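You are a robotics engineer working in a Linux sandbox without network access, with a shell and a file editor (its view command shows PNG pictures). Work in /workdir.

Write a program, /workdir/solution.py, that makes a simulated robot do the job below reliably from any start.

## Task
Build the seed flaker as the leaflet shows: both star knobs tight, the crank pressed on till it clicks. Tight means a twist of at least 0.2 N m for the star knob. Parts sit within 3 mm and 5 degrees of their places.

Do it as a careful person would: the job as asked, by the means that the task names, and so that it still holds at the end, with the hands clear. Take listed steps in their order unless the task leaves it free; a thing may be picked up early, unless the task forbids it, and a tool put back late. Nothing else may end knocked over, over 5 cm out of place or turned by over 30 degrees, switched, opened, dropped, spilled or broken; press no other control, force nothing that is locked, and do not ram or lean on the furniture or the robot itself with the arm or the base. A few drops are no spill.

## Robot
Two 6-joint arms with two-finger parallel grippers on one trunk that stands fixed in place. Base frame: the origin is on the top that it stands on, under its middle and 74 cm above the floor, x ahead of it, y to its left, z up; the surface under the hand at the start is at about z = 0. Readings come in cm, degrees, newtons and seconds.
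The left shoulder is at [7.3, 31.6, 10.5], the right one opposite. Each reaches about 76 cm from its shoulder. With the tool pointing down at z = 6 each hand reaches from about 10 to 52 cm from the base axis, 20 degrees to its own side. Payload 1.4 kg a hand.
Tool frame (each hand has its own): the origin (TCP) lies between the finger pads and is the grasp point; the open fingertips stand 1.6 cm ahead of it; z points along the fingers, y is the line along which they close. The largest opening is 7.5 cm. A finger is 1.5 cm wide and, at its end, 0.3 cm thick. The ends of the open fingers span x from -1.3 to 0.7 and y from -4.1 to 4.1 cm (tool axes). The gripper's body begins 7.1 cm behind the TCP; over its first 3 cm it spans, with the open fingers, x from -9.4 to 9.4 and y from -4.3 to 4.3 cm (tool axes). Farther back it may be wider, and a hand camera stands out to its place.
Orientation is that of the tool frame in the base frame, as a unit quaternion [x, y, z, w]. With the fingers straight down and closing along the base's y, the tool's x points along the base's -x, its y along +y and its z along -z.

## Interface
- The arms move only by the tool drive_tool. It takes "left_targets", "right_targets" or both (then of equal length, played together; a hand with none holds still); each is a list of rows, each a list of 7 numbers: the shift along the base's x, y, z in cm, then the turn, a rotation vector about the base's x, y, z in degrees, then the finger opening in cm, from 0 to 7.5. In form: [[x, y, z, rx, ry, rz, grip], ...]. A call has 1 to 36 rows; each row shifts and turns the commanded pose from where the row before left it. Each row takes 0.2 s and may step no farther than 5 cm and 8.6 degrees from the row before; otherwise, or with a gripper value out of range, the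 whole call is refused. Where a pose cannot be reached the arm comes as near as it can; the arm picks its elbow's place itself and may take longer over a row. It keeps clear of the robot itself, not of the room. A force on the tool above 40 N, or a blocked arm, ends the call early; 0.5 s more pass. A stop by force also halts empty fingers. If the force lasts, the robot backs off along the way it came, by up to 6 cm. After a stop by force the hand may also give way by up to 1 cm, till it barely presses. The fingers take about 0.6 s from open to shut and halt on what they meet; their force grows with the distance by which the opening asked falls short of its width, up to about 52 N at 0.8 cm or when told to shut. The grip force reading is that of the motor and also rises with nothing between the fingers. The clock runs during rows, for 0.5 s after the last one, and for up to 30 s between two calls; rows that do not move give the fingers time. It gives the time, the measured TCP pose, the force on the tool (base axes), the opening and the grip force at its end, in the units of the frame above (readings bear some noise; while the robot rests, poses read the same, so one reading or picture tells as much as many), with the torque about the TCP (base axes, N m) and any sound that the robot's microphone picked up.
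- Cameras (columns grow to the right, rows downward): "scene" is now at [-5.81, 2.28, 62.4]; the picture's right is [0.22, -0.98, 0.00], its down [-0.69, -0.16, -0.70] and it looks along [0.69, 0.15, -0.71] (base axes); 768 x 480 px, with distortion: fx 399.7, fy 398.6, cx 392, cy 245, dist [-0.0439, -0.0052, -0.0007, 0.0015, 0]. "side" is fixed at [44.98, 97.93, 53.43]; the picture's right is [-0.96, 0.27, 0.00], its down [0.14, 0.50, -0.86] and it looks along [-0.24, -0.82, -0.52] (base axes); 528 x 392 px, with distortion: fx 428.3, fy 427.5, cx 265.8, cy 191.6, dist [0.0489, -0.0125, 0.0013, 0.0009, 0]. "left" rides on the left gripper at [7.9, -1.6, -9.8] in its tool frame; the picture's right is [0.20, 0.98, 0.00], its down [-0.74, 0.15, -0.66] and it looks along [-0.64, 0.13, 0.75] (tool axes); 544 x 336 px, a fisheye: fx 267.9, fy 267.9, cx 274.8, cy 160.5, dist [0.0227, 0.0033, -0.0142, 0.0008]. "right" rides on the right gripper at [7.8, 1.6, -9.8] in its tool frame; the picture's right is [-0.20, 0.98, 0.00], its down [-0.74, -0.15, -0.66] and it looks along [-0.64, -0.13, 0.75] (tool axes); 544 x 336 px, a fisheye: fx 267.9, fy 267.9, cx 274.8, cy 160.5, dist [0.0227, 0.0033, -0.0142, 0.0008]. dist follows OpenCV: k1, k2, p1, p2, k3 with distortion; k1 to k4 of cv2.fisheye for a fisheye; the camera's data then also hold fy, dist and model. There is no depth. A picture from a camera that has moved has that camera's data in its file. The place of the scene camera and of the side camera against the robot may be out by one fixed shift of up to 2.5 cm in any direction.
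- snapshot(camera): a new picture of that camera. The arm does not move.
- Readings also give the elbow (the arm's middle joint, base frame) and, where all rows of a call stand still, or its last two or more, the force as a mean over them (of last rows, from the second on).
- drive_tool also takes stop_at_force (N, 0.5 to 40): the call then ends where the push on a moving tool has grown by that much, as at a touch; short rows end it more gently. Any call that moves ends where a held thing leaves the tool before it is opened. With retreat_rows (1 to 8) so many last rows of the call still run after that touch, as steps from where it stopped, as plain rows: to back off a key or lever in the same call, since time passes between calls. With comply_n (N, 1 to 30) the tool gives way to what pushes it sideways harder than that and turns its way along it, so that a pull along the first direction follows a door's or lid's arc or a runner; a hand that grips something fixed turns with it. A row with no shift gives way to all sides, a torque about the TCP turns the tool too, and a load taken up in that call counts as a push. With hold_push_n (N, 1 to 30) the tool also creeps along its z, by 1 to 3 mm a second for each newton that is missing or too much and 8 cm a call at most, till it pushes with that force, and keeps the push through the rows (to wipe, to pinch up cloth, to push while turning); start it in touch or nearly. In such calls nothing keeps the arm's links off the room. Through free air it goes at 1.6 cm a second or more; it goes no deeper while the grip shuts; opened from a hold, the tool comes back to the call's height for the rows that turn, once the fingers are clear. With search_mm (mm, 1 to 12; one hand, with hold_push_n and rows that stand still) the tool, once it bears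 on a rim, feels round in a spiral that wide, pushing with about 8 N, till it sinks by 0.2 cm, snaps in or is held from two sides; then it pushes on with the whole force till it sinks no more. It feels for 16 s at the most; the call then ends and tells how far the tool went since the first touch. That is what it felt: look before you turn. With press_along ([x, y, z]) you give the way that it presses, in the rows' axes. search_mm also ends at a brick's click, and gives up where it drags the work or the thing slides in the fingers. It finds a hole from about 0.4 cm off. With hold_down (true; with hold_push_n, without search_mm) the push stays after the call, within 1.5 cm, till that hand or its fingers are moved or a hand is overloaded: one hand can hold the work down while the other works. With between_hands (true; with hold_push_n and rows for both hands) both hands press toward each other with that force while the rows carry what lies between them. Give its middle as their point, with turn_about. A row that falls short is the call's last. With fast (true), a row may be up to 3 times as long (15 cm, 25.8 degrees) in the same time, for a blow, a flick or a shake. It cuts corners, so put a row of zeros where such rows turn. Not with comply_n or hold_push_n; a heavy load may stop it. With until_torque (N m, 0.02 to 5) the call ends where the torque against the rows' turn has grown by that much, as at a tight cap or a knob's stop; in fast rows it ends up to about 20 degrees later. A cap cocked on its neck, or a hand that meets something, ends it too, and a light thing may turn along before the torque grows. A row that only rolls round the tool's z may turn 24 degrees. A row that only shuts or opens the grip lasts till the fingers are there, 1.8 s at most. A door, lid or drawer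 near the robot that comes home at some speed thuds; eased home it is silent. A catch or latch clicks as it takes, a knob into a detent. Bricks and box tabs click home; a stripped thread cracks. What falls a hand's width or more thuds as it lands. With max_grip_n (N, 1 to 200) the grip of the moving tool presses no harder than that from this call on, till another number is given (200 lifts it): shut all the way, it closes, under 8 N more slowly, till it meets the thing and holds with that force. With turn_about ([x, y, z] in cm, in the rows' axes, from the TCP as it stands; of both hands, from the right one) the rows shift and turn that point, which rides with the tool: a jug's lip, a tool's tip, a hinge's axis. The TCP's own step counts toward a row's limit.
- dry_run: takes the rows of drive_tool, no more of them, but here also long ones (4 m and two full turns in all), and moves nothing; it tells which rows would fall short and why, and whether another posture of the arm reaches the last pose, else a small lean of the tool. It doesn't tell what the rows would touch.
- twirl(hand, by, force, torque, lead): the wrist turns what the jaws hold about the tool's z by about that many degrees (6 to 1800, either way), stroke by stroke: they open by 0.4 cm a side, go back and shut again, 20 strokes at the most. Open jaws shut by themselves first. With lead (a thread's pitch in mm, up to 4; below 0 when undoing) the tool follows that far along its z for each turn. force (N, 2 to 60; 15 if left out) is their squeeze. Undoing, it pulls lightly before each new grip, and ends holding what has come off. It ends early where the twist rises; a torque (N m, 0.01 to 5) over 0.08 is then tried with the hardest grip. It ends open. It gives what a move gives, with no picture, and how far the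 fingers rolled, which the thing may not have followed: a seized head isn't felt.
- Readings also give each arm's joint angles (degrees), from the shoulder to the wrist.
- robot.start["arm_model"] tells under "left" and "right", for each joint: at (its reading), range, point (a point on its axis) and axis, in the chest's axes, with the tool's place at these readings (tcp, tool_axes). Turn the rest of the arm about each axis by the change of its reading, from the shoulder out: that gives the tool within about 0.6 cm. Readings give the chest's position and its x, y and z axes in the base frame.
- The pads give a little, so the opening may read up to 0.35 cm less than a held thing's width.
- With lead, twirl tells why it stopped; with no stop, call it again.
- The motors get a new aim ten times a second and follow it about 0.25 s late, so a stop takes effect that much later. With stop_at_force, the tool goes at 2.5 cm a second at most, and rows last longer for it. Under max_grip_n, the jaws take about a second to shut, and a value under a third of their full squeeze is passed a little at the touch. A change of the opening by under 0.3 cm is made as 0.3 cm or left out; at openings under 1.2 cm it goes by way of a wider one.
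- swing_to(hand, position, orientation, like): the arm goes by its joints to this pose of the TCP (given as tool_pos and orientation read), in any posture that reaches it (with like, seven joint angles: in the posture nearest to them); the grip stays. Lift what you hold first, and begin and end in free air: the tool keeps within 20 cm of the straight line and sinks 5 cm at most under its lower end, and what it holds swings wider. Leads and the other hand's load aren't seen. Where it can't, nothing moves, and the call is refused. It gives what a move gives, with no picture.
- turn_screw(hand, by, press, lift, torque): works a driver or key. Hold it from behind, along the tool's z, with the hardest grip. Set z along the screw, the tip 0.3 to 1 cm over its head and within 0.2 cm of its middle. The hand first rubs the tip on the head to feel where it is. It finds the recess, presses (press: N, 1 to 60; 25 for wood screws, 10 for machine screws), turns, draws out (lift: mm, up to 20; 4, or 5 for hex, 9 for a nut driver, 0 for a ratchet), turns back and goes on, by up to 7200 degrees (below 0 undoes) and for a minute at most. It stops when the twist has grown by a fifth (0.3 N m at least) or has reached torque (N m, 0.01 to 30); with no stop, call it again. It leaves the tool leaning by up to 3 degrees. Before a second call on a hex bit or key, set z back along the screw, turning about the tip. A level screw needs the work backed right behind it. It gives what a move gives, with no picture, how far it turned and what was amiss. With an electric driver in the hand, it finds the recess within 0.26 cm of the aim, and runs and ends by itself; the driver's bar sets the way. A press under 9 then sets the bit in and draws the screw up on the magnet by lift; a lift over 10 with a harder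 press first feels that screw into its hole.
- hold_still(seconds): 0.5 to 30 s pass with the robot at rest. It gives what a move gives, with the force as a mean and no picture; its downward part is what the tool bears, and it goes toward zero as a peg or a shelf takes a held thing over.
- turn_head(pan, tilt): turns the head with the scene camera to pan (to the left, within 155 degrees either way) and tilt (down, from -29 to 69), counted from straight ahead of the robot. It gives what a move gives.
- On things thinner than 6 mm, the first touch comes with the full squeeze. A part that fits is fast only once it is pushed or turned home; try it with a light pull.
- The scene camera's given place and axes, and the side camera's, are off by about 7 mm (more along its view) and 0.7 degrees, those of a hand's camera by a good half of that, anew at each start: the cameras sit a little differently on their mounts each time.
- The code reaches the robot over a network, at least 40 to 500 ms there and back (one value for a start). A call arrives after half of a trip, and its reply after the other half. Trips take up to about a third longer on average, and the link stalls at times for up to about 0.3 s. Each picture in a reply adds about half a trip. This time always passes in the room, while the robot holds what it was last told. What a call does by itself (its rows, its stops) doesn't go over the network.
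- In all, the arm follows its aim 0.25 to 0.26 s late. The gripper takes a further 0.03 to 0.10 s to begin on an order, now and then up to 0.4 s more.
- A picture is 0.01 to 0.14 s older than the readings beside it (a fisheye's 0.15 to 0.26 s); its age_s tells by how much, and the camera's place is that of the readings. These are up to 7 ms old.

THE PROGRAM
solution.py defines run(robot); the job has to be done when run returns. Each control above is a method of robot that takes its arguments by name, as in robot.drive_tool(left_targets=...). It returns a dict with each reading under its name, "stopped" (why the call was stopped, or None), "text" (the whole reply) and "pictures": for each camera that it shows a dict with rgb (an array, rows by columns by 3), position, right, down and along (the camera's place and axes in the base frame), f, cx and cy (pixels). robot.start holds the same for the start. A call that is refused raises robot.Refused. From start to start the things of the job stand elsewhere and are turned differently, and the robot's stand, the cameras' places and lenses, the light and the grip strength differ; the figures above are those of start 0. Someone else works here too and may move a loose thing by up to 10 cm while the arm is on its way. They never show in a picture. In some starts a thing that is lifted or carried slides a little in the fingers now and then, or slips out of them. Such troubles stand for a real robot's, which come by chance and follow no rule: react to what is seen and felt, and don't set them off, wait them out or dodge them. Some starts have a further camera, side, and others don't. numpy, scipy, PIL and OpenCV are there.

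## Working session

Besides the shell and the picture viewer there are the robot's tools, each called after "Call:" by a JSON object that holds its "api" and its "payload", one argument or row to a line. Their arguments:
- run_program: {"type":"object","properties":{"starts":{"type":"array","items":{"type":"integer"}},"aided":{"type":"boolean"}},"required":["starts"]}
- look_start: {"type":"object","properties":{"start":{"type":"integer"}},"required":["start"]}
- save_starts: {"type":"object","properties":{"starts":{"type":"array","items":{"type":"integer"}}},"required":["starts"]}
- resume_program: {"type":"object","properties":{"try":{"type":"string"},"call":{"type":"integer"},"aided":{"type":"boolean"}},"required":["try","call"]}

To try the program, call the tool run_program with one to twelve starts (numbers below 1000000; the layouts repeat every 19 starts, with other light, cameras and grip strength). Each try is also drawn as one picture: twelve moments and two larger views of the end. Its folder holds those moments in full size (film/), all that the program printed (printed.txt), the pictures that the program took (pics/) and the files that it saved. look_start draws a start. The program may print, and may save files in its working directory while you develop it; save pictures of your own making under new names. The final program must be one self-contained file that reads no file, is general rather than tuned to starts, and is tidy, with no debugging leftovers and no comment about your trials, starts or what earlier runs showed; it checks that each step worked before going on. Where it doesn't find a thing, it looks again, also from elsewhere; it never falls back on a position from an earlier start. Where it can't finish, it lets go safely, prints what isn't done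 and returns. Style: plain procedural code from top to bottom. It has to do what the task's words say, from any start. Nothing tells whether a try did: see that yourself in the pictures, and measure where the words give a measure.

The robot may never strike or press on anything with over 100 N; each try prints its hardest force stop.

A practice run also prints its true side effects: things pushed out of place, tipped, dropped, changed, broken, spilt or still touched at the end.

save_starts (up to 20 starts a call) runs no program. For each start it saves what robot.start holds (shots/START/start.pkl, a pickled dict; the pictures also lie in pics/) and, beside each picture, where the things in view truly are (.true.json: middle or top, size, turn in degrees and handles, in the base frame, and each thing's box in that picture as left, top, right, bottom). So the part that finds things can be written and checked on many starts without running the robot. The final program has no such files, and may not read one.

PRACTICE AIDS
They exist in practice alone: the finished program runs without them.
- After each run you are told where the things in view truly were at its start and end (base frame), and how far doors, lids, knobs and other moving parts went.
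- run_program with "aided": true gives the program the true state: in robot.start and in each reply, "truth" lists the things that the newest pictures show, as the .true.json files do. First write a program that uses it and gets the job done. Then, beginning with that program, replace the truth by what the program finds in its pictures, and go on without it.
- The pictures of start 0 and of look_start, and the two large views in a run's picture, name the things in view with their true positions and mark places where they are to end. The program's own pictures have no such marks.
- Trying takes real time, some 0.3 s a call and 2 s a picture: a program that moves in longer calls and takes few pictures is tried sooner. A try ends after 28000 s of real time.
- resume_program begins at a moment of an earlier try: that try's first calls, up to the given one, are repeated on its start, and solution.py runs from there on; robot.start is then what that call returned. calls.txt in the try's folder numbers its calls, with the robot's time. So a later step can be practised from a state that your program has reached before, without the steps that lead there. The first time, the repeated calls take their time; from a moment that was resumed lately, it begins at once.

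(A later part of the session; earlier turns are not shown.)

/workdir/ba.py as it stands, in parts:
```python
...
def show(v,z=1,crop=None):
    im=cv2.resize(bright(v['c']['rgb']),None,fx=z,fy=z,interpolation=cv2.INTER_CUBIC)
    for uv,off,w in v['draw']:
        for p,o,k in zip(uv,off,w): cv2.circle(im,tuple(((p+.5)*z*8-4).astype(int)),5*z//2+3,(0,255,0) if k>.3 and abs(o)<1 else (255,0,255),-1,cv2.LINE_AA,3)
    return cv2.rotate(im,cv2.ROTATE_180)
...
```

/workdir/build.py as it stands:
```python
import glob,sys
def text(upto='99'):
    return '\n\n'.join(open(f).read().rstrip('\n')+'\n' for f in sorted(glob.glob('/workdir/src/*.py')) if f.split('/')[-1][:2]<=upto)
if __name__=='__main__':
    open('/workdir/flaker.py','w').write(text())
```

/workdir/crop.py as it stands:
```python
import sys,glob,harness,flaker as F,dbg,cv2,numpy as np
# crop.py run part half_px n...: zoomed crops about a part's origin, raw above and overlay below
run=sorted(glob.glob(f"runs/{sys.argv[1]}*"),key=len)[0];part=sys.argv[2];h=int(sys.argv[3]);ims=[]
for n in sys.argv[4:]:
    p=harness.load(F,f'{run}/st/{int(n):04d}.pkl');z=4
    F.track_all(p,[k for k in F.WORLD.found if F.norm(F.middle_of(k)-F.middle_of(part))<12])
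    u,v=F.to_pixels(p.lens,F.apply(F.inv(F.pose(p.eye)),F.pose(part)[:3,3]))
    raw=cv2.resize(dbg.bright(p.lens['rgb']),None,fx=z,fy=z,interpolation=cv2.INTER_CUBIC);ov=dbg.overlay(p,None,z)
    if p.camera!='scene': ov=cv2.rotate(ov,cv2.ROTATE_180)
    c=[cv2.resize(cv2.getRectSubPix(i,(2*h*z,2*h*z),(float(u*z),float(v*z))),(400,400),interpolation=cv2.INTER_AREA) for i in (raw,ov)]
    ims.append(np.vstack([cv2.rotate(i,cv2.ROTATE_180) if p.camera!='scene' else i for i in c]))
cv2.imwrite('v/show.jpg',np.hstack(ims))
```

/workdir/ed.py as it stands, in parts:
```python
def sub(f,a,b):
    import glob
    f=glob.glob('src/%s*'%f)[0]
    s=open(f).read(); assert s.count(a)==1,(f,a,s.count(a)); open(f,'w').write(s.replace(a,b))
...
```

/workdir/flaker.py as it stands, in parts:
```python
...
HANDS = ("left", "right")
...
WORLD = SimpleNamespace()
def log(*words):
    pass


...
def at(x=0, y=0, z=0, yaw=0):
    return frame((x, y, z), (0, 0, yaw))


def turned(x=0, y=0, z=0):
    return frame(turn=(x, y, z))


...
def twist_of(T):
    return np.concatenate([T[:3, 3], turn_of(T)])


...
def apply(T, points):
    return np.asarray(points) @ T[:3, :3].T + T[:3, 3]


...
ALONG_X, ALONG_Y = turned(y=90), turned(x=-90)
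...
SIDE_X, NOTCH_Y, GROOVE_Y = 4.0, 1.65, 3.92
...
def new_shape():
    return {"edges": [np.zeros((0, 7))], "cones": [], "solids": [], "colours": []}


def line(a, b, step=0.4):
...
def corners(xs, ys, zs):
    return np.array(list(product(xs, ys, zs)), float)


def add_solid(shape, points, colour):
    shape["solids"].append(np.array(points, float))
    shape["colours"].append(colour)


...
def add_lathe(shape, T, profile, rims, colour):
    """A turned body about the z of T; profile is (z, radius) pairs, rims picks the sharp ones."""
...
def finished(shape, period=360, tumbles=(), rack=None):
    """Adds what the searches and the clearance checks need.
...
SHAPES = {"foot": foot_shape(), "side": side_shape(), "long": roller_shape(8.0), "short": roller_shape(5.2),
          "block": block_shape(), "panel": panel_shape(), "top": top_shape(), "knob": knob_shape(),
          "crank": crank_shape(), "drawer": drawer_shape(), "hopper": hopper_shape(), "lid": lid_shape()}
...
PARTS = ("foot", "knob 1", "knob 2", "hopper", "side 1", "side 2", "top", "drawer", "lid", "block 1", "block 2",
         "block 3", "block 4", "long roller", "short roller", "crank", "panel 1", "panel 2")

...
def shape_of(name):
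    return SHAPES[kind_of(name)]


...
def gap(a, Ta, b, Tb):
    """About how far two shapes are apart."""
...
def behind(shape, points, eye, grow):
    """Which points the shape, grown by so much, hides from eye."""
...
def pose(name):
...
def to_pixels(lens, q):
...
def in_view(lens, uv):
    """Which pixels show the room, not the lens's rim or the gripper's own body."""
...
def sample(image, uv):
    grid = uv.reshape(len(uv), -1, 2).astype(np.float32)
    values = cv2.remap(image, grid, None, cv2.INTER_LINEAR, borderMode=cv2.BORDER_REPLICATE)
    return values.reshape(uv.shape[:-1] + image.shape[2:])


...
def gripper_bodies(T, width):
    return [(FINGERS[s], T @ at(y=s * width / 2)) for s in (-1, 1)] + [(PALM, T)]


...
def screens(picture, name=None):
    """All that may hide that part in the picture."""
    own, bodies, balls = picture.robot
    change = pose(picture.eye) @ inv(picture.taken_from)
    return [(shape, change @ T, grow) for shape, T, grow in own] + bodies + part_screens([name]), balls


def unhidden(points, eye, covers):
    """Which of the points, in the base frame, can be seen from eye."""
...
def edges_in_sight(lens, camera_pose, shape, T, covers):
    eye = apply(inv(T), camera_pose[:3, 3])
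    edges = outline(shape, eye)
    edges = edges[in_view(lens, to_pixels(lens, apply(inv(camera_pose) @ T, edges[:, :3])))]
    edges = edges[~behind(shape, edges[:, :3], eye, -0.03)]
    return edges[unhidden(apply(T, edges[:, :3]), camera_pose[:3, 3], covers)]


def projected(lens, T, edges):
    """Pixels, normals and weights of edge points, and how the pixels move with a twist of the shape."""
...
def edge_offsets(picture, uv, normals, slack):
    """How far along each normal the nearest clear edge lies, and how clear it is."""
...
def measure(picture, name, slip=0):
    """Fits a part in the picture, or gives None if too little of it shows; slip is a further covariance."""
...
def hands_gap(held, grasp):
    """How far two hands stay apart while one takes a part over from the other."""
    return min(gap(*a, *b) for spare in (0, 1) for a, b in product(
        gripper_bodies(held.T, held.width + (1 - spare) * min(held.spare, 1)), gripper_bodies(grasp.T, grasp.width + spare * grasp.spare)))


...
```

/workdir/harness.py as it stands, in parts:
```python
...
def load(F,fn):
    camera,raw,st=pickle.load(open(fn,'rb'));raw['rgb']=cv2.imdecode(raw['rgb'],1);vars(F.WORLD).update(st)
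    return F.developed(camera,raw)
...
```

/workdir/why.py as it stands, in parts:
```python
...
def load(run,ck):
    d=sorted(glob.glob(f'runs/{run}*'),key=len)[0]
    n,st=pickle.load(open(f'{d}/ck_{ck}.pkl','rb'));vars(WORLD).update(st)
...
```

```bash
cd /workdir; cat > t12.py <<'E'
import sys,glob,pickle,harness,flaker as F
from flaker import *
cv2.setNumThreads(1)
def marks():
    g=new_shape()
    g['edges']+=[line((0.7,s*(GROOVE_Y+d),5.7),(0.7,s*(GROOVE_Y+d),11.3)) for s in(-1,1) for d in(-.26,.26)]
    add_solid(g,corners((-.7,.6),(-4.79,4.79),(0,11.5)),None)
    r=new_shape();add_lathe(r,ALONG_X,[(5.8,.47),(8,.47)],[1],None)
    return finished(g),finished(r)
G,R=marks()
def vote(p,mark,T,name):
    cam=pose(p.eye)
    e=edges_in_sight(p.lens,cam,mark,T,screens(p,name if mark is G else None if 0 else name))
    if mark is R and len(e): e=e[~behind(SHAPES['short'],e[:,:3],apply(inv(T),cam[:3,3]),0)]
    if len(e)<3: return '-'
    uv,n,w,_=projected(p.lens,inv(cam)@T,e)
    o,c=edge_offsets(p,uv,n,1.1)
    h=c*np.exp(-.5*(o/1.2)**2)
    s='%.2f/%.1f'%(w@h/w.sum(),w.sum())
    if mark is G:
        pts=corners([.7],[-GROOVE_Y,GROOVE_Y],np.arange(6,11,.5));eye=cam[:3,3]
        P=apply(T,pts);ok=unhidden(P+T[:3,0]*.1,eye,screens(p))&in_view(p.lens,to_pixels(p.lens,apply(inv(cam),P)))
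        if ok.sum()>2:
            br=lambda q:sample(p.image,to_pixels(p.lens,apply(inv(cam)@T,q[ok]))).mean(1)
            a=br(pts);b=br(pts*(1,.8,1));px=np.median(norm(to_pixels(p.lens,apply(inv(cam)@T,pts*(1,.87,1)))-to_pixels(p.lens,apply(inv(cam)@T,pts)),axis=1))
            s+='(%.2f %.0fpx f%.1f)'%(np.median(a/b),px,T[:3,0]@(eye-P[0])/norm(eye-P[0]))
    return s
for run in sys.argv[2:]:
  for d in sorted(glob.glob(f'runs/{run}*')):
    n,st=pickle.load(open(d+'/ck_survey.pkl','rb'));fs=[f for f in sorted(glob.glob(d+'/st/*.pkl')) if int(f[-8:-4])<=n]
    ps=[]
    for f in fs:
        p=harness.load(F,f)
        if p.camera in HANDS: ps.append(p)
    vars(WORLD).update(st)
    if n>26: continue
    for i,p in enumerate(ps[:7]): p.eye=f'picture {i}'
    for name in (['side 1','side 2'] if sys.argv[1]=='s' else ['long roller','short roller']):
        out=[]
        for p in ps[:7]:
            if p.eye not in WORLD.nodes: continue
            f=measure(p,name)
            if f is None or f.amount<6: continue
            T=pose(p.eye)@f.T
            out.append('|'.join(vote(p,G if 'side' in name else R,T@turned(z=z),name) for z in(0,180)))
        print(d[5:],name,'  '.join(out))
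E
python3 t12.py s 036 038 2>&1 | cut -c1-250; python3 t12.py r 036 038 2>&1 | cut -c1-200
```

```text
036_start2 side 1 0.95/3.9(0.60 3px f0.7)|-  -|0.16/12.0(0.99 3px f0.4)  0.88/3.0(1.06 1px f-0.1)|0.65/12.0(1.00 1px f0.1)  0.91/12.0(0.47 5px f0.5)|-
036_start2 side 2 -|-  0.71/12.0(0.56 3px f0.6)|-  -|0.00/2.8(1.03 6px f0.3)
036_start4 side 1 0.84/12.0(1.00 1px f0.0)|0.89/6.9(1.06 1px f-0.0)  0.87/4.7(0.63 3px f0.5)|-  -|0.18/12.0(0.95 3px f0.7)  -|0.29/12.0(0.96 2px f0.8)  -|0.43/9.0(0.95 1px f0.9)
036_start4 side 2 0.80/12.0(1.06 1px f0.1)|0.90/3.0  -|0.17/10.7(0.89 3px f0.4)  -|-  0.36/7.6(0.91 2px f0.9)|-  0.59/7.6(0.64 1px f0.9)|-
036_start9 side 1 0.94/6.0(0.57 3px f0.7)|-  -|0.55/12.0(1.00 1px f0.2)  -|0.14/12.0(0.99 4px f0.4)  0.75/7.3(0.92 2px f-0.0)|0.87/12.0(0.99 2px f0.0)
036_start9 side 2 -|0.02/3.9(1.05 3px f0.7)  0.61/7.7(0.92 1px f0.3)|-  0.87/7.5(0.59 4px f0.6)|-  0.63/12.0(1.09 2px f0.2)|-
038_start10 side 1 -|0.26/12.0(0.95 3px f0.4)  0.67/6.0(0.62 3px f0.5)|-  0.59/3.6(0.90 1px f0.3)|-  -|0.09/12.0(0.94 5px f0.7)  -|0.44/6.0(0.92 1px f0.7)
038_start10 side 2 -|0.14/12.0(0.99 3px f0.4)  0.87/10.5(0.25 4px f0.8)|-
038_start12 side 1 -|0.16/6.0(0.88 4px f0.7)  0.59/2.6(0.88 1px f0.2)|-  0.70/12.0(0.59 3px f0.5)|-  0.92/12.0(0.97 2px f-0.0)|0.87/7.7(0.98 2px f-0.0)  -|0.29/11.9(0.95 2px f0.8)  -|0.11/4.8(1.03 2px f0.9)  -|0.25/12.0(0.95 2px f0.8)
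038_start12 side 2 0.74/12.0(1.04 0px f0.1)|0.80/3.0  0.13/12.0(0.97 3px f0.4)|-  -|0.66/12.0(1.10 2px f0.2)  -|0.47/6.4(0.85 2px f0.8)  -|0.67/4.5(0.67 2px f0.8)
038_start15 side 1 -|0.03/6.0(1.07 4px f0.7)  0.50/12.0(0.70 3px f0.5)|-  0.80/12.0(1.09 1px f0.1)|0.75/3.0  0.89/12.0(0.95 3px f-0.0)|0.72/8.6(0.98 3px f-0.0)  -|0.22/11.9(0.96 2px f0.8)  -|0.12/8.8(0.96 2px f1.0)
038_start15 side 2 0.92/6.0(0.62 3px f0.8)|-  -|0.16/12.0(0.97 3px f0.3)  0.73/6.0(1.00 0px f-0.0)|0.78/12.0(1.00 0px f0.0)  -|-  0.13/7.7(0.89 2px f0.9)|-  0.13/0.6|-
038_start16 side 1 -|0.84/6.0(0.66 3px f0.8)  0.47/12.0(0.99 3px f0.2)|-  -|0.54/12.0(0.79 2px f0.4)  0.77/12.0(0.98 1px f0.1)|0.84/6.0(0.94 1px f-0.1)
038_start16 side 2 -|0.25/6.6(1.36 3px f0.9)  0.32/6.4(1.00 2px f0.2)|-  -|0.32/2.1(1.06 3px f0.4)  0.84/7.3(1.00 0px f-0.0)|-  -|0.38/4.5(0.99 2px f1.0)
036_start2 long roller 0.55/7.6|-  0.43/6.2|0.07/2.9  0.71/9.1|0.18/5.3
036_start2 short roller -|0.03/6.9  0.62/2.6|0.20/6.0  0.18/4.7|0.08/8.1
036_start4 long roller 0.52/9.4|0.18/6.6  0.75/6.3|0.03/2.9
036_start4 short roller -|0.04/3.5  0.14/6.2|0.04/8.4  0.46/3.0|0.38/6.0  0.28/4.3|-
036_start9 long roller 0.29/6.3|0.21/5.1  0.26/8.0|-  0.05/7.7|-
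036_start9 short roller 0.20/5.1|-  0.14/4.8|0.01/8.5  -|0.01/7.5  0.23/3.0|0.00/7.3
038_start10 long roller 0.29/4.6|-  0.70/10.0|0.11/7.2  0.38/6.1|0.06/2.4  0.41/7.7|-
038_start10 short roller 0.29/8.6|0.00/4.7  0.37/4.1|0.06/1.9  0.18/6.2|0.04/8.3  0.18/2.5|0.26/5.9  -|0.03/7.0
038_start12 long roller 0.57/9.4|0.06/6.6  0.42/6.5|0.02/1.7  0.45/7.5|0.10/7.5
038_start12 short roller 0.40/5.7|-  0.19/5.9|0.03/7.9  0.19/3.7|0.02/6.7  0.15/6.7|0.02/6.7
038_start15 long roller 0.76/4.9|0.14/6.4  0.28/6.0|0.07/2.5  0.45/7.3|0.17/4.9
038_start15 short roller 0.23/6.1|0.00/8.2  0.02/2.5|0.20/5.9  0.26/4.8|0.01/7.5
038_start16 long roller 0.50/4.3|-  0.27/4.4|-  -|0.04/7.7  0.18/3.9|0.05/7.5  0.39/2.1|0.23/6.0
038_start16 short roller 0.22/4.1|0.37/5.4  0.07/2.1|0.24/6.0
```

```bash
cd /workdir; grep -n "pic right" runs/038_start16/log.txt | head -4;  grep "over short\|over long" runs/038_start1[0-6]/log.txt | cut -c1-60 | head -20
```

```text
37:16 pic right
44:18 pic right
54:20 pic right
312:66 pic right
runs/038_start10/log.txt:123 over short roller [-0.22 -0.09 
runs/038_start10/log.txt:125 over short roller [-0.05 -0.   
runs/038_start10/log.txt:147 over long roller [-0.45  0.07 -
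runs/038_start10/log.txt:149 over long roller [-0.02 -0.04  
runs/038_start12/log.txt:106 over short roller [-0.24 -0.89 
runs/038_start12/log.txt:108 over short roller [-0.12 -0.07 
runs/038_start12/log.txt:129 over short roller [-0.04  0.1  
runs/038_start12/log.txt:154 over long roller [-0.19  0.06 -
runs/038_start13/log.txt:122 over short roller [-0.31  0.15 
runs/038_start13/log.txt:124 over short roller [-0.06 -0.   
runs/038_start13/log.txt:149 over long roller [-0.22  0.15 -
runs/038_start13/log.txt:170 over long roller [-0.06  0.04 -
runs/038_start13/log.txt:172 over long roller [ 0.21  0.14 -
runs/038_start16/log.txt:109 over short roller [-0.26  0.06 
runs/038_start16/log.txt:111 over short roller [ 0.07 -0.18 
runs/038_start16/log.txt:131 over long roller [ 0.24 -0.02 -
runs/038_start16/log.txt:144 over long roller [-0.19 -0.09 -
runs/038_start16/log.txt:146 over long roller [ 0.21  0.03 -
```

```bash
cd /workdir; python3 crop.py 038_start16 "short roller" 90 16 18 20 109 ; cp v/show.jpg v/a.jpg; python3 crop.py 038_start12 "short roller" 120 106; cp v/show.jpg v/b.jpg;python3 crop.py 038_start12 "long roller" 120 154;  python3 -c "
import cv2,numpy as np
cv2.imwrite('v/show.jpg',np.hstack([cv2.imread('v/'+f+'.jpg') for f in ('a','b','show')])[:400])"
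```

```text
Traceback (most recent call last):
  File "/workdir/crop.py", line 6, in <module>
    F.track_all(p,[k for k in F.WORLD.found if F.norm(F.middle_of(k)-F.middle_of(part))<12])
                                                                     ~~~~~~~~~~~^^^^^^
  File "/workdir/flaker.py", line 1065, in middle_of
    return apply(pose(name), shape_of(name)["middle"])
                 ~~~~^^^^^^
  File "/workdir/flaker.py", line 453, in pose
    node = WORLD.nodes[name]
           ~~~~~~~~~~~^^^^^^
KeyError: 'short roller'
```

View /workdir/v/show.jpg

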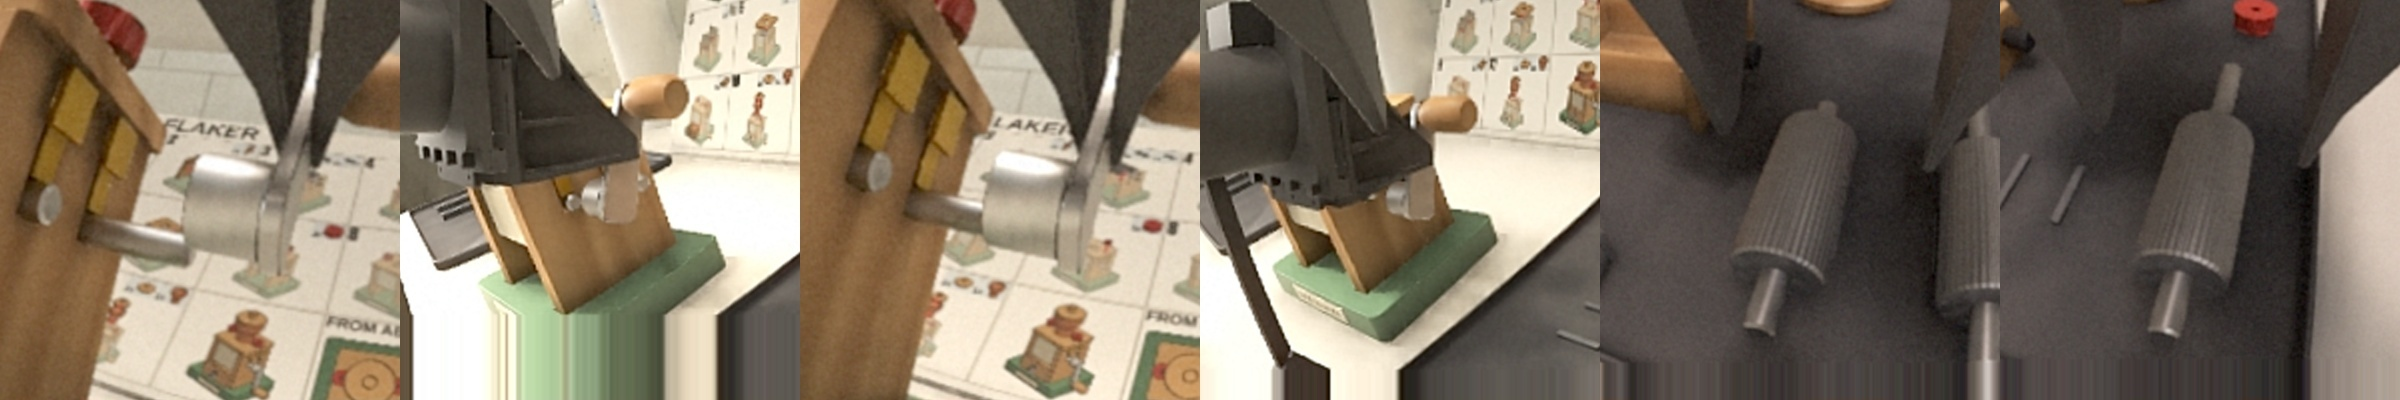

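```bash
cd /workdir; W=200 ./lg 038_start13 283 376 | grep -v ' [lr][0-9]*} .*) $' | grep -v "pic " | cut -c1-150; grep -h "push" runs/036_start*/log.txt runs/038_start1[02]/log.txt | awk '{printf "%s:%s ",$3,$4} $3==-2{print ""}'
```

```text
283 TROUBLE an arm was stopped while on its way: dropped on purpose
283 CHECK t283
288 look for block 4 [41.82 28.79 0. ] 0 0
290 look for block 4 [41.82 28.79 0. ] 1.8956950326785296 [ 39.33 42.44 1.17 73.26 -62.81 -62.73]
294 look for block 4 [37.59 41.97 0. ] 5.2941211160258845 [ 39.32 42.48 1.18 73.75 -61.92 -61.76]
296 over block 4 [ 0.31 -0.16 -0.09 -0.47 0.15 -0.15]
298 over block 4 [ 0.09 -0.19 0.04 -0.14 0.21 0.11]
300 at block 4 [ 0.08 0.09 -0.11 0.11 0.03 -0.06] 2.0
306 set down block 4 [-0.04 0.11 0.15 -0.02 -0.09 -0.12]
312 over block 4 [ 0.18 -0.05 -0.25 -0.02 -0.2 -1.55]
314 over block 4 [ 0.02 -0.02 -0.03 0.18 0.03 -0.3 ]
316 at block 4 [ 0.22 -0.01 -0.08 0.33 0.26 -0.39] 1.4
324 over block 4 [-0.21 -0.16 -0.01 0.15 0.58 0.13]
327 over block 4 [-0.02 0.01 0.04 -0.08 0.24 0.05]
329 at block 4 [ 0.22 -0.49 0.07 0.49 0.86 0.24] 2.04
343 line block 4 0.47 [ 0.41 -3.78 0. ] [3.78 2.11 2.11] [1. 1. 1. 1. 1. 1.]
344 line block 4 0.71 [ 2.18 -1.03 0. ] [2.19 0.48 1.82] [ True True True True True True]
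345 line block 4 -0.21 [-2.75 -5.11 0. ] [5.11 4.47 0.85] [ True True True True True True]
346 line block 4 0.99 [0.52 2.78 0. ] [2.78 1.99 1.06] [ True True True True True True]
347 line block 4 -0.43 [-1.15 -5.42 0. ] [5.45 3.84 1.97] [ True True True True True True]
348 line block 4 0.99 [1.87 5.11 0. ] [5.13 3.98 1.33] [ True True True True True True]
349 line block 4 -0.37 [-3.89 -5.37 0. ] [5.38 5.13 0.24] [ True True True True True True]
350 line block 4 0.98 [-0.04 3.4 0. ] [3.41 2.09 1.71] [False True True True False False]
351 line block 4 0.98 [-0.25 2.17 0. ] [2.18 1.17 1.18] [ True True True True True True]
352 entered block 4 -0.66 [0.52 0.73 0. ] [ 3.27 14.11 12.35 172.3 49.46 49.48]
359 line block 4 0.31 [ 0.29 -4.7 0. ] [4.71 2.79 2.56] [1. 1. 1. 1. 1. 1.]
360 line block 4 0.96 [1.16 1.63 0. ] [1.64 1.56 0.08] [ True True True True True True]
361 line block 4 -0.25 [-1.8 -5.46 0. ] [5.46 4.19 1.56] [False True True True False False]
362 line block 4 0.98 [2.74 2.06 0. ] [2.76 2.64 0.64] [ True True True True True True]
363 line block 4 -0.52 [-1.11 -5.6 0. ] [5.63 3.93 2.09] [ True True True True True True]
364 line block 4 0.97 [2.4 3.89 0. ] [3.91 3.45 0.46] [ True True True True True True]
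365 line block 4 -0.50 [-2.95 -5.5 0. ] [5.54 4.68 0.85] [ True True True True True True]
366 line block 4 0.95 [1.32 4.73 0. ] [4.77 3.4 1.43] [ True True True True True True]
367 line block 4 -0.42 [-1.56 -5.37 0. ] [5.38 4.02 1.69] [ True True True True True True]
368 entered block 4 0.43 [-1.53 -4.95 0. ] [ 3.3 14.12 12.36 172.37 49.71 49.73]
375 TROUBLE the left arm can't reach
375 CHECK t375
0:1.01 1:0.59 2:0.00 3:-0.14 5:-0.29 8:-0.43 11:-0.54 13:-0.65 15:-0.74 17:-0.88 19:-1.05 21:-1.21 8:-0.84 2:-0.38 0:-0.10 -2:0.10 
0:0.04 [:0.17 0:1.17 1:0.82 2:0.07 3:-0.27 5:-0.39 8:-0.53 11:-0.65 13:-0.74 15:-0.88 8:-0.70 2:-0.46 0:-0.17 -2:0.17 
0:0.12 [:0.24 0:0.61 1:0.14 2:0.00 3:-0.08 5:-0.24 8:-0.41 11:-0.55 13:-0.68 15:-0.80 17:-0.90 19:-1.01 21:-1.20 8:-0.79 2:-0.31 0:0.05 -2:0.34 
0:0.22 [:0.23 0:0.39 1:0.28 2:0.25 3:0.09 5:-0.13 8:-0.29 11:-0.49 13:-0.76 15:-1.00 8:-0.80 2:-0.46 0:-0.19 -2:0.16 
0:0.08 [:0.16 0:0.74 1:0.48 2:0.18 3:0.03 5:-0.16 8:-0.43 11:-0.71 13:-0.93 15:-1.15 17:-1.39 19:-1.66 21:-2.04 8:-1.20 2:-0.42 0:-0.04 -2:0.05 
0:-0.15 [:0.12 
```

```bash
cd /workdir; cat show.py; ./lg 038_start15 62 80 | grep "look for"; ./lg 038_start10 302 330 | grep "look for"; python3 show.py 038_start15 68 70 72 raw; cp v/show.jpg v/a.jpg; ./lg 038_start15 62 76 | grep -o "^[0-9]* pic [a-z]*" | tr '\n' ' ';  ./lg 038_start10 302 320 | grep -o "^[0-9]* pic [a-z]*" | tr '\n' ' '
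```

```text
import sys,glob,harness,flaker as F,dbg,cv2,numpy as np
# show.py run n1 n2 ... [names]: overlays, with the state of the next saved picture when asked with +
run=sorted(glob.glob(f"runs/{sys.argv[1]}*"),key=len)[0];ims=[]
names=[a for a in sys.argv[2:] if not a.isdigit()]
for n in [a for a in sys.argv[2:] if a.isdigit()]:
    p=harness.load(F,f'{run}/st/{int(n):04d}.pkl')
    raw=cv2.resize(dbg.bright(p.lens['rgb']),None,fx=1.5,fy=1.5,interpolation=cv2.INTER_CUBIC)
    if p.camera!='scene': raw=cv2.rotate(raw,cv2.ROTATE_180)
    if names and names[0]!='raw':
        F.WORLD.found|=set(names)
        for k in names: print(n,k,F.track(p,k))
    im=cv2.resize(dbg.overlay(p,None,3),(816,504),interpolation=cv2.INTER_AREA)
    ims.append(np.hstack([cv2.resize(raw,(816,504)),im]) if 'raw' not in names else cv2.resize(raw,(816,504)))
if 'raw' in names:
    ims+=[ims[0]*0]*(len(ims)%2);ims=[np.hstack(ims[i:i+2]) for i in range(0,len(ims),2)]
cv2.imwrite('v/show.jpg',np.vstack(ims))
68 look for side 1 [37.71 53.35 0. ] 0 0
70 look for side 1 [37.71 53.35 0. ] 0.5627593512711517 [ 42.26 43.99 0.37 -0.08 -0.02 -101.12]
74 look for side 1 [42.02 43.74 0. ] 0 0
76 look for side 1 [37.71 53.35 0. ] 0 0
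78 look for side 1 [29.25 -9.1 0. ] 0 0
80 look for side 1 [29.25 -9.1 0. ] 0 0
307 look for panel 2 [45.49 44.89 0. ] 0 0
309 look for panel 2 [45.49 44.89 0. ] 0 0
311 look for panel 2 [45.49 44.89 0. ] 0 0
313 look for panel 2 [ 33.25 -14.56 0. ] 0 0
315 look for panel 2 [ 33.25 -14.56 0. ] 0 0
317 look for panel 2 [ 33.25 -14.56 0. ] 0 0
319 look for panel 2 [33.25 46.22 0. ] 0 0
321 look for panel 2 [33.25 46.22 0. ] 0 0
323 look for panel 2 [33.25 46.22 0. ] 0 0
325 look for panel 2 [33.25 15.83 0. ] 0 0
327 look for panel 2 [33.25 15.83 0. ] 0 0
330 look for panel 2 [33.25 15.83 0. ] 0 0
68 pic left 70 pic left 72 pic left 74 pic left 76 pic left 307 pic left 309 pic left 311 pic left 313 pic right 315 pic right 317 pic right 319 pic left 
```

```bash
cd /workdir; python3 show.py 038_start15 68 76 raw; cp v/show.jpg v/a.jpg; python3 show.py 038_start10 307 309 raw; python3 -c "
import cv2,numpy as np
cv2.imwrite('v/show.jpg',np.vstack([cv2.imread('v/'+f+'.jpg') for f in ('a','show')]))"; W=400 ./lg 038_start13 329 343 | cut -c1-330
```

```text
329 l1} t=866 ([25.23, -2.52, 26.22], [-0.9, 1.2, 0.2], 2.04) 
329 at block 4 [ 0.22 -0.49 0.07 0.49 0.86 0.24] 2.04
330 r1} t=868 ([23.92, -7.01, 28.21], [-0.9, 1.0, -0.9], 2.6) 
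331 r8} t=870 ([21.11, -10.43, 29.71], [-0.8, 3.0, -1.3], 2.6) 
332 r26} t=876 ([27.54, -37.62, 19.47], [-2.4, 0.1, -2.5], 2.6) 
333 pic left |block 4 q0.50 c0.73 s4 a31 BAD |block 4 wide q0.49 c0.51 s1 a33 BAD |block 4 q0.51 c0.39 s9 a33 BAD |block 4 wide q0.42 c0.51 s4 a35 BAD |block 4 q0.43 c0.15 s8 a30 BAD |block 4 wide q0.38 c0.04 s10 a29 BAD
334 l36} t=885 ([28.75, 13.52, 17.34], [0.4, -0.7, -0.1], 2.0) 
335 l2} t=886 ([28.78, 13.56, 17.3], [0.5, -0.1, 1.9], 2.0) 
336 pic left |foot q0.85 c0.73 s2 a16 |side 2 q0.76 c0.97 s3 a29 |side 1 q0.78 c0.86 s4 a52 |block 4 q0.48 c0.36 s5 a43 BAD |block 4 wide q0.51 c0.48 s3 a42 BAD
337 pic left |block 4 q0.50 c0.36 s4 a37 BAD |block 4 wide q0.49 c0.02 s10 a43 BAD |block 4 q0.47 c0.48 s4 a37 BAD |block 4 wide q0.61 c0.04 s22 a29 BAD |block 4 q0.44 c0.02 s9 a39 BAD |block 4 wide q0.51 c0.42 s2 a32 BAD
338 r21} t=893 ([31.75, -2.22, 20.19], [-0.1, -2.0, -1.2], 7.52) 
339 pic right |foot q0.81 c0.66 s3 a12 |side 2 q0.73 c0.94 s0 a40 |side 1 q0.62 c0.60 s0 a17 |side 1 wide q0.62 c0.60 s0 a17 |block 4 q0.53 c0.47 s3 a23 BAD |block 4 wide q0.53 c0.43 s3 a22 BAD
340 r19} t=899 ([13.67, -1.25, 20.16], [-0.7, -3.6, -3.1], 7.52) 
341 l9} t=901 ([28.5, 13.54, 16.09], [-0.8, -0.4, 1.3], 2.0) 
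342 pic left |foot q0.80 c0.81 s1 a17 |side 2 q0.68 c0.96 s0 a29 |side 2 wide q0.69 c0.96 s0 a29 |side 1 q0.79 c0.94 s3 a54 |block 4 q0.53 c0.03 s6 a38 BAD |block 4 wide q0.58 c0.03 s5 a39 BAD
343 pic right |foot q0.66 c0.77 s0 a25 |foot wide q0.65 c0.78 s1 a19 |side 2 q0.69 c0.97 s0 a29 |side 2 wide q0.71 c0.97 s1 a28 |side 1 q0.68 c0.95 s0 a22 |side 1 wide q0.68 c0.95 s0 a22 |block 4 q0.40 c0.13 s12 a10 BAD |block 4 wide q0.41 c0.15 s10 a10 BAD
343 line block 4 0.47 [ 0.41 -3.78 0. ] [3.78 2.11 2.11] [1. 1. 1. 1. 1. 1.]
```

View /workdir/v/show.jpg

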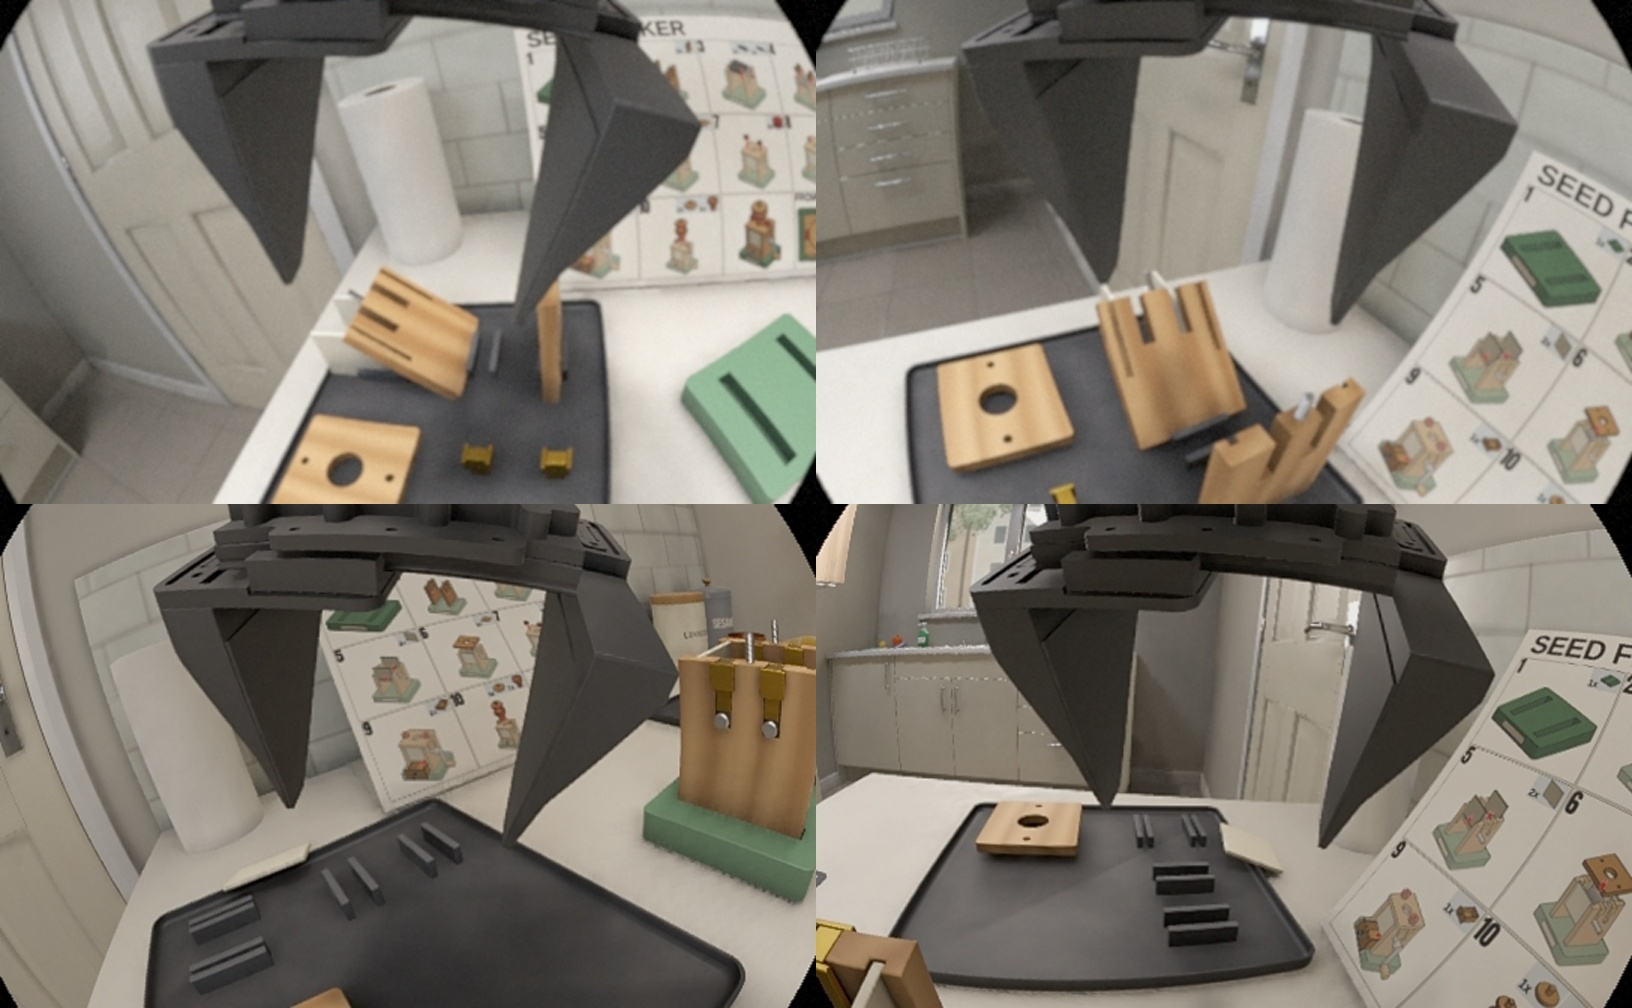

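```bash
cd /workdir; python3 crop.py 038_start13 "block 4" 70 326 327 333 339; cp v/show.jpg v/a.jpg;  python3 crop.py 038_start11 "side 2" 200 136 138 139 146; python3 -c "
import cv2,numpy as np
cv2.imwrite('v/show.jpg',np.vstack([cv2.imread('v/a.jpg'),cv2.imread('v/show.jpg')[:400]]))"; ./lg 038_start13 320 329 | cut -c1-140
```

```text
320 pic right |block 4 q0.64 c0.78 s17 a42 |block 4 wide q0.64 c0.74 s9 a42 
321 l36} t=855 ([37.57, 16.64, 26.57], [2.4, -0.4, 2.9], 3.68) 
322 l16} t=858 ([22.63, 0.55, 27.13], [-0.7, 0.3, 0.9], 3.68) 
323 pic left |block 4 q0.48 c0.62 s2 a38 BAD |block 4 wide q0.54 c0.66 s2 a43 BAD
324 pic right |block 4 q0.60 c0.74 s1 a40 |block 4 wide q0.63 c0.74 s1 a40 
324 over block 4 [-0.21 -0.16 -0.01 0.15 0.58 0.13]
325 l9} t=862 ([22.87, 0.64, 27.13], [-0.4, 0.3, 1.6], 3.68) 
326 pic left |block 4 q0.55 c0.58 s2 a40 BAD |block 4 wide q0.60 c0.61 s3 a45 
327 pic right |block 4 q0.61 c0.74 s0 a40 |block 4 wide q0.65 c0.74 s1 a39 
327 over block 4 [-0.02 0.01 0.04 -0.08 0.24 0.05]
328 l9} t=865 ([25.06, -2.53, 25.97], [-1.2, 1.2, -1.8], 3.68) 
329 l1} t=866 ([25.23, -2.52, 26.22], [-0.9, 1.2, 0.2], 2.04) 
329 at block 4 [ 0.22 -0.49 0.07 0.49 0.86 0.24] 2.04
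```

View /workdir/v/show.jpg

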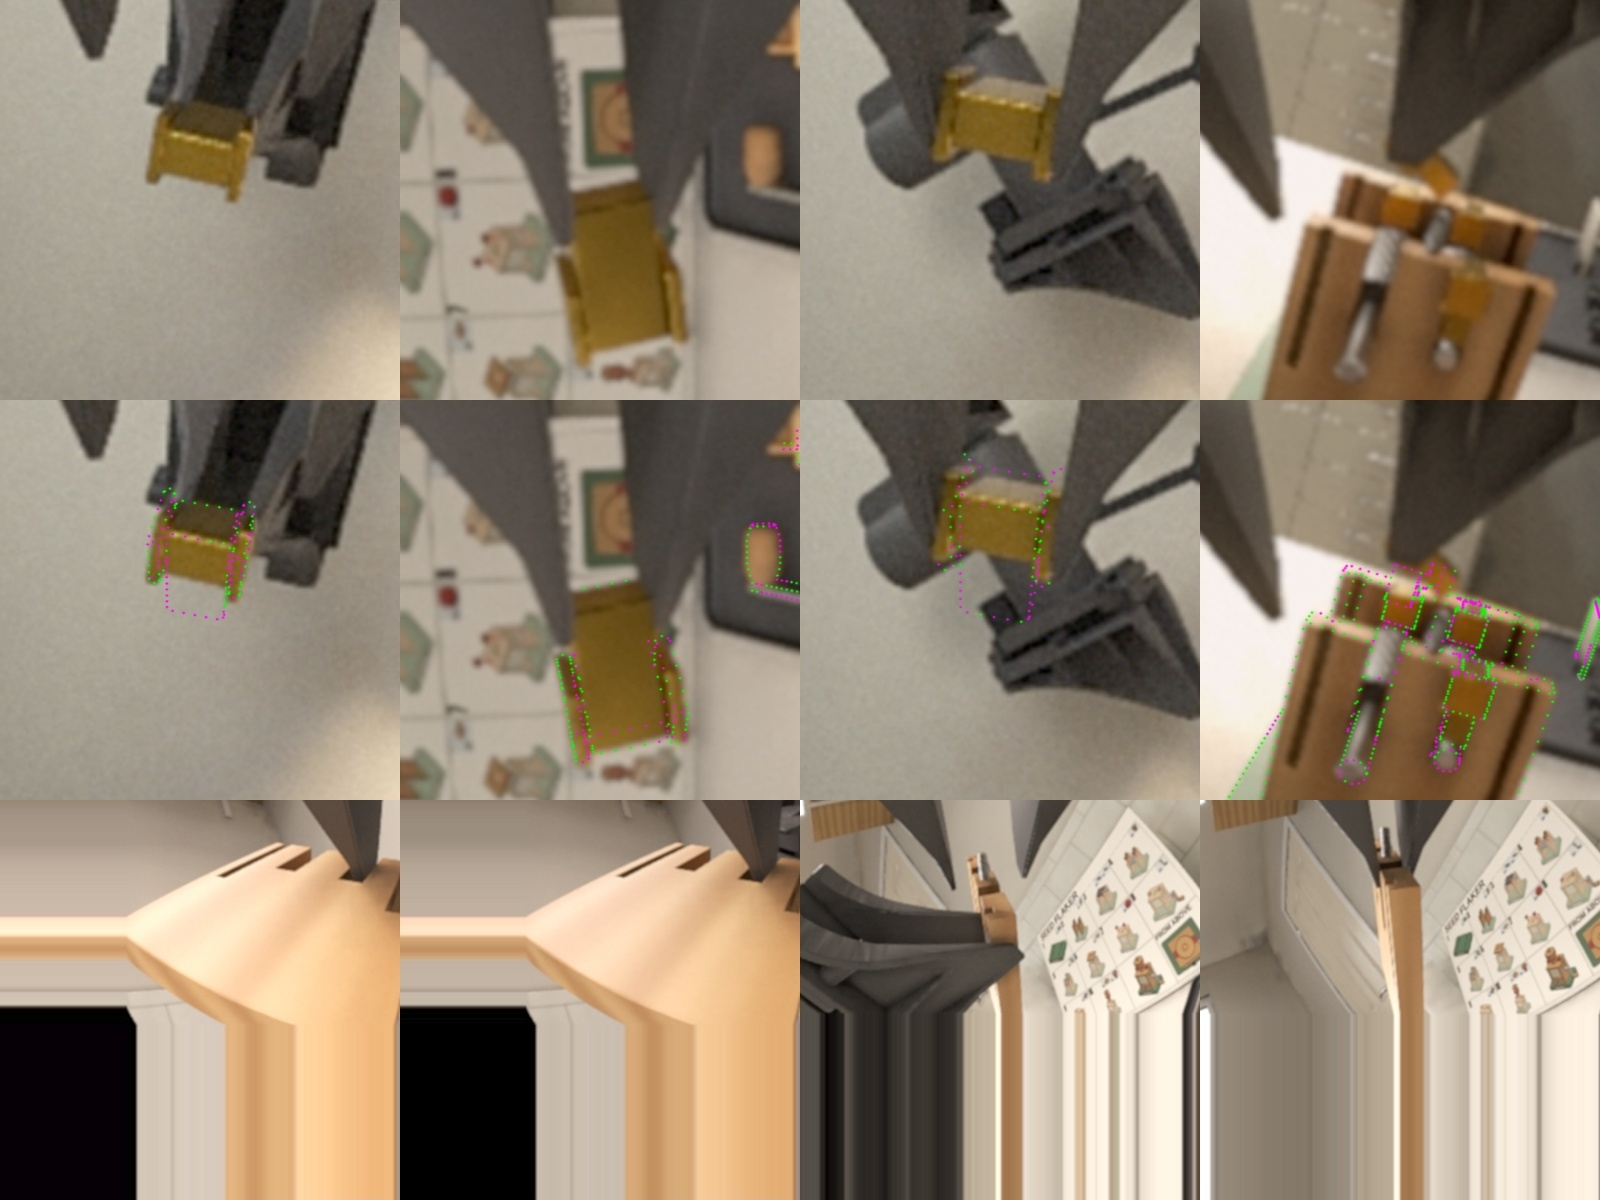

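```bash
cd /workdir; cat > t13.py <<'E'
import harness,flaker as F,pickle
from flaker import *
p=harness.load(F,'runs/038_start11/st/0139.pkl')
name='side 2';L=WORLD.arms['left'];held=L.grasp
n,st=pickle.load(open('runs/038_start11/ck_t146.pkl','rb'));g=st['arms']['right'].grasp
print(twist_of(held.T),twist_of(g.T),hands_gap(held,g))
for back in (4,3,2.4,2,1,0):
    T=pose(name)@g.T@at(z=-back)
    print(back,np.array([[gap(*a,*b) for a in gripper_bodies(pose('left'),L.width)+[(shape_of(name),pose(name))]] for b in gripper_bodies(T,3.6)]).round(2).tolist())
print(twist_of(inv(pose(name)@g.T)@pose('left')))
print(apply(inv(pose(name)@g.T)@pose('left'),[(0,0,0),(0,0,-7),(-6,0,-7),(8,0,-9)]))
print(apply(inv(pose(name)@g.T)@pose(name),corners([0],(-4.8,4.8),(0,11.5))))
E
python3 t13.py; ls runs/038_start11/film; grep -n " 140 \|^140\|^141" runs/038_start11/calls.txt | cut -c1-200
```

```text
[   0.87    3.5     8.8    90.     -0.   -155.88] [  0.     0.5   10.47 110.4  110.4  -29.58] 0.3828314326345199
4 [[2.9, 1.96, 7.7, 1.06], [1.17, 0.58, 5.91, 1.06], [5.53, 5.2, 6.31, 6.02]]
3 [[2.85, 1.72, 7.69, 1.06], [1.28, 0.59, 5.27, 1.06], [4.73, 4.45, 5.95, 5.2]]
2.4 [[2.82, 1.64, 7.67, 1.06], [1.32, 0.53, 5.03, 1.06], [4.25, 4.0, 5.72, 4.9]]
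2 [[2.9, 1.64, 7.66, 1.06], [1.25, 0.53, 4.63, 1.06], [3.93, 3.7, 5.59, 4.66]]
1 [[2.79, 1.53, 7.22, 1.06], [1.22, 0.48, 4.3, 1.06], [3.13, 3.09, 5.24, 3.79]]
0 [[2.84, 1.53, 6.79, 1.06], [1.13, 0.45, 3.95, 1.06], [2.33, 2.6, 5.02, 3.3]]
[  3.49   0.81  -0.02  95.17 -69.24  25.68]
[[ 3.49  0.81 -0.02]
 [ 5.18  6.87  3.05]
 [ 2.58  9.87 -1.45]
 [ 9.14  4.59  9.92]]
[[ 0.64  0.   11.71]
 [-5.11  0.    1.75]
 [ 8.96 -0.    6.91]
 [ 3.21 -0.   -3.05]]
00_0s.png
01_28s.png
02_53s.png
03_85s.png
04_140s.png
05_165s.png
06_210s.png
07_253s.png
08_302s.png
09_379s.png
10_448s.png
11_500s.png
140:140 447.9 s drive_tool
141:141 449.2 s drive_tool
```

```bash
cd /workdir; cat ed.py; cat > /tmp/e1.py <<'E'
from ed import sub,swap
sub('40','''def find_trays(picture):''','''def stripe_vote(picture, T, points, flank):
    """From 1 if the picture shows a stripe through these points, against flanks that far along y, to -1 if it shows none."""
    camera = pose(picture.eye)
    uv = to_pixels(picture.lens, apply(inv(camera) @ T, points[:, None] + corners([0], np.array([-1, -0.2, 0, 0.2, 1]) * flank, [0])))
    rays = apply(inv(T), camera[:3, 3]) - points
    shown = in_view(picture.lens, uv).all(1) & unhidden(apply(T, points), camera[:3, 3], screens(picture))
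    shown &= (np.abs(rays[:, 1]) < 0.75 * norm(rays, axis=1)) & (norm(uv[:, 0] - uv[:, 4], axis=1) > 5)
    logs = np.log(sample(picture.image, uv).mean(2) + 0.02)
    first, second = logs[:, 1:4] - logs[:, :1], logs[:, 1:4] - logs[:, 4:]
    contrast = (np.minimum(np.abs(first), np.abs(second)) * (first * second > 0)).max(1)
    return np.clip((contrast - 0.15) / 0.1, -1, 1) @ shown / len(points)


def find_trays(picture):''')
sub('20','''PARTS = (''','''TELLTALES = {"side": (corners([0.5], (-GROOVE_Y, GROOVE_Y), np.arange(6, 11.1, 0.5)), 0.58),
             "long": (corners(np.arange(6, 7.7, 0.2), [0], [0.5]), 1.3)}
PARTS = (''')
E
python3 - <<'E'
exec(open('/tmp/e1.py').read())
E
python3 build.py; cat > t12.py <<'E'
import sys,glob,pickle,harness,flaker as F,re
from flaker import *
cv2.setNumThreads(1)
kind=sys.argv[1]
for run in sys.argv[2:]:
  for d in sorted(glob.glob(f'runs/{run}*')):
    n,st=pickle.load(open(d+'/ck_survey.pkl','rb'));fs=[f for f in sorted(glob.glob(d+'/st/*.pkl')) if int(f[-8:-4])<=n]
    ps=[p for p in (harness.load(F,f) for f in fs) if p.camera in HANDS]
    vars(WORLD).update(st)
    if n>26: continue
    for i,p in enumerate(ps[:7]): p.eye=f'picture {i}'
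    def votes(p,name):
        f=measure(p,name)
        if f is None or f.amount<6: return []
        T=pose(p.eye)@f.T
        return ['|'.join('%.1f'%stripe_vote(p,T@turned(z=z),*TELLTALES[kind]) for z in(0,180)).replace('-0.0','').replace('0.0','')]
    names=['side 1','side 2'] if kind=='side' else ['long roller','short roller']
    out={name:sum([votes(p,name) for p in ps[:7] if p.eye in WORLD.nodes],[]) for name in names}
    for name in names:
        for m in re.findall(r'^(\d+) over '+name,open(d+'/log.txt').read(),re.M)[:3]:
            out[name]+=['P'+v for v in votes(harness.load(F,f'{d}/st/{int(m):04d}.pkl'),name)]
        print(d[5:],name,'  '.join(out[name]))
E
python3 t12.py side 036 038 2>&1 | cut -c1-250; python3 t12.py long 036 038 2>&1 | cut -c1-200
```

```text
def sub(f,a,b):
    import glob
    f=glob.glob('src/%s*'%f)[0]
    s=open(f).read(); assert s.count(a)==1,(f,a,s.count(a)); open(f,'w').write(s.replace(a,b))
def swap(f,a,b,new):
    import glob
    fn=glob.glob(f'/workdir/src/{f}*')[0];s=open(fn).read();i=s.index(a);j=s.index(b,i) if b else len(s)
    open(fn,'w').write(s[:i]+new+s[j:])
036_start2 side 1 0.4|  |  |  1.0|  P|
036_start2 side 2 |  1.0|  |  P|
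036_start4 side 1 |  0.3|  |  |  |  P|
036_start4 side 2 |  |  |  |  |  P|
036_start9 side 1 0.5|  |  |  |  P|  P|
036_start9 side 2 |  |  0.5|  |  P|  P|
038_start10 side 1 |  0.2|  |  |  |  P|  P|
038_start10 side 2 |  0.8|  P|  P|
038_start12 side 1 |  |  0.9|  |  |  |  |  P|  P|  P|
038_start12 side 2 |  -0.9|  |  |  |  P|  P|
038_start15 side 1 |  0.5|  |  |  |  |  P|  P|
038_start15 side 2 0.5|  |  |  |  |  |
038_start16 side 1 |  |  |  |  P|  P|
038_start16 side 2 |  |  |  |  |  P|  P|
036_start2 long roller 1.0|  1.0|-1.0  1.0|-1.0  P1.0|  P1.0|
036_start2 short roller |-1.0  -1.0|1.0  -1.0|-0.4  P|-0.9  P|-1.0
036_start4 long roller |-0.7  1.0|-1.0  P0.5|  P1.0|
036_start4 short roller |-1.0  -0.8|-1.0  -1.0|-0.9  -1.0|  P|-1.0  P0.1|-1.0
036_start9 long roller |-1.0  0.5|  -0.9|  P-0.5|  P1.0|  P1.0|
036_start9 short roller -0.6|  -1.0|-0.4  |-1.0  |-1.0  P|-0.7  P|-1.0  P|-1.0
038_start10 long roller 1.0|  |-1.0  1.0|-1.0  1.0|  P1.0|  P1.0|
038_start10 short roller 0.7|-1.0  0.7|-1.0  |  -1.0|1.0  |-1.0  P|-1.0  P|-1.0
038_start12 long roller |-1.0  0.7|-0.1  1.0|-0.8  P1.0|
038_start12 short roller 0.4|  -0.4|  -1.0|-1.0  -1.0|-1.0  P|-1.0  P|-0.9  P|-0.9
038_start15 long roller |-0.2  0.6|-1.0  -0.1|-1.0
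038_start15 short roller -0.9|-1.0  -1.0|-0.7  -1.0|-0.8
038_start16 long roller 0.7|  -0.8|  |-1.0  -1.0|-1.0  -0.8|0.7  P-0.7|  P-1.0|  P-1.0|
038_start16 short roller -1.0|  -0.9|-0.4  P|1.0  P|1.0
```

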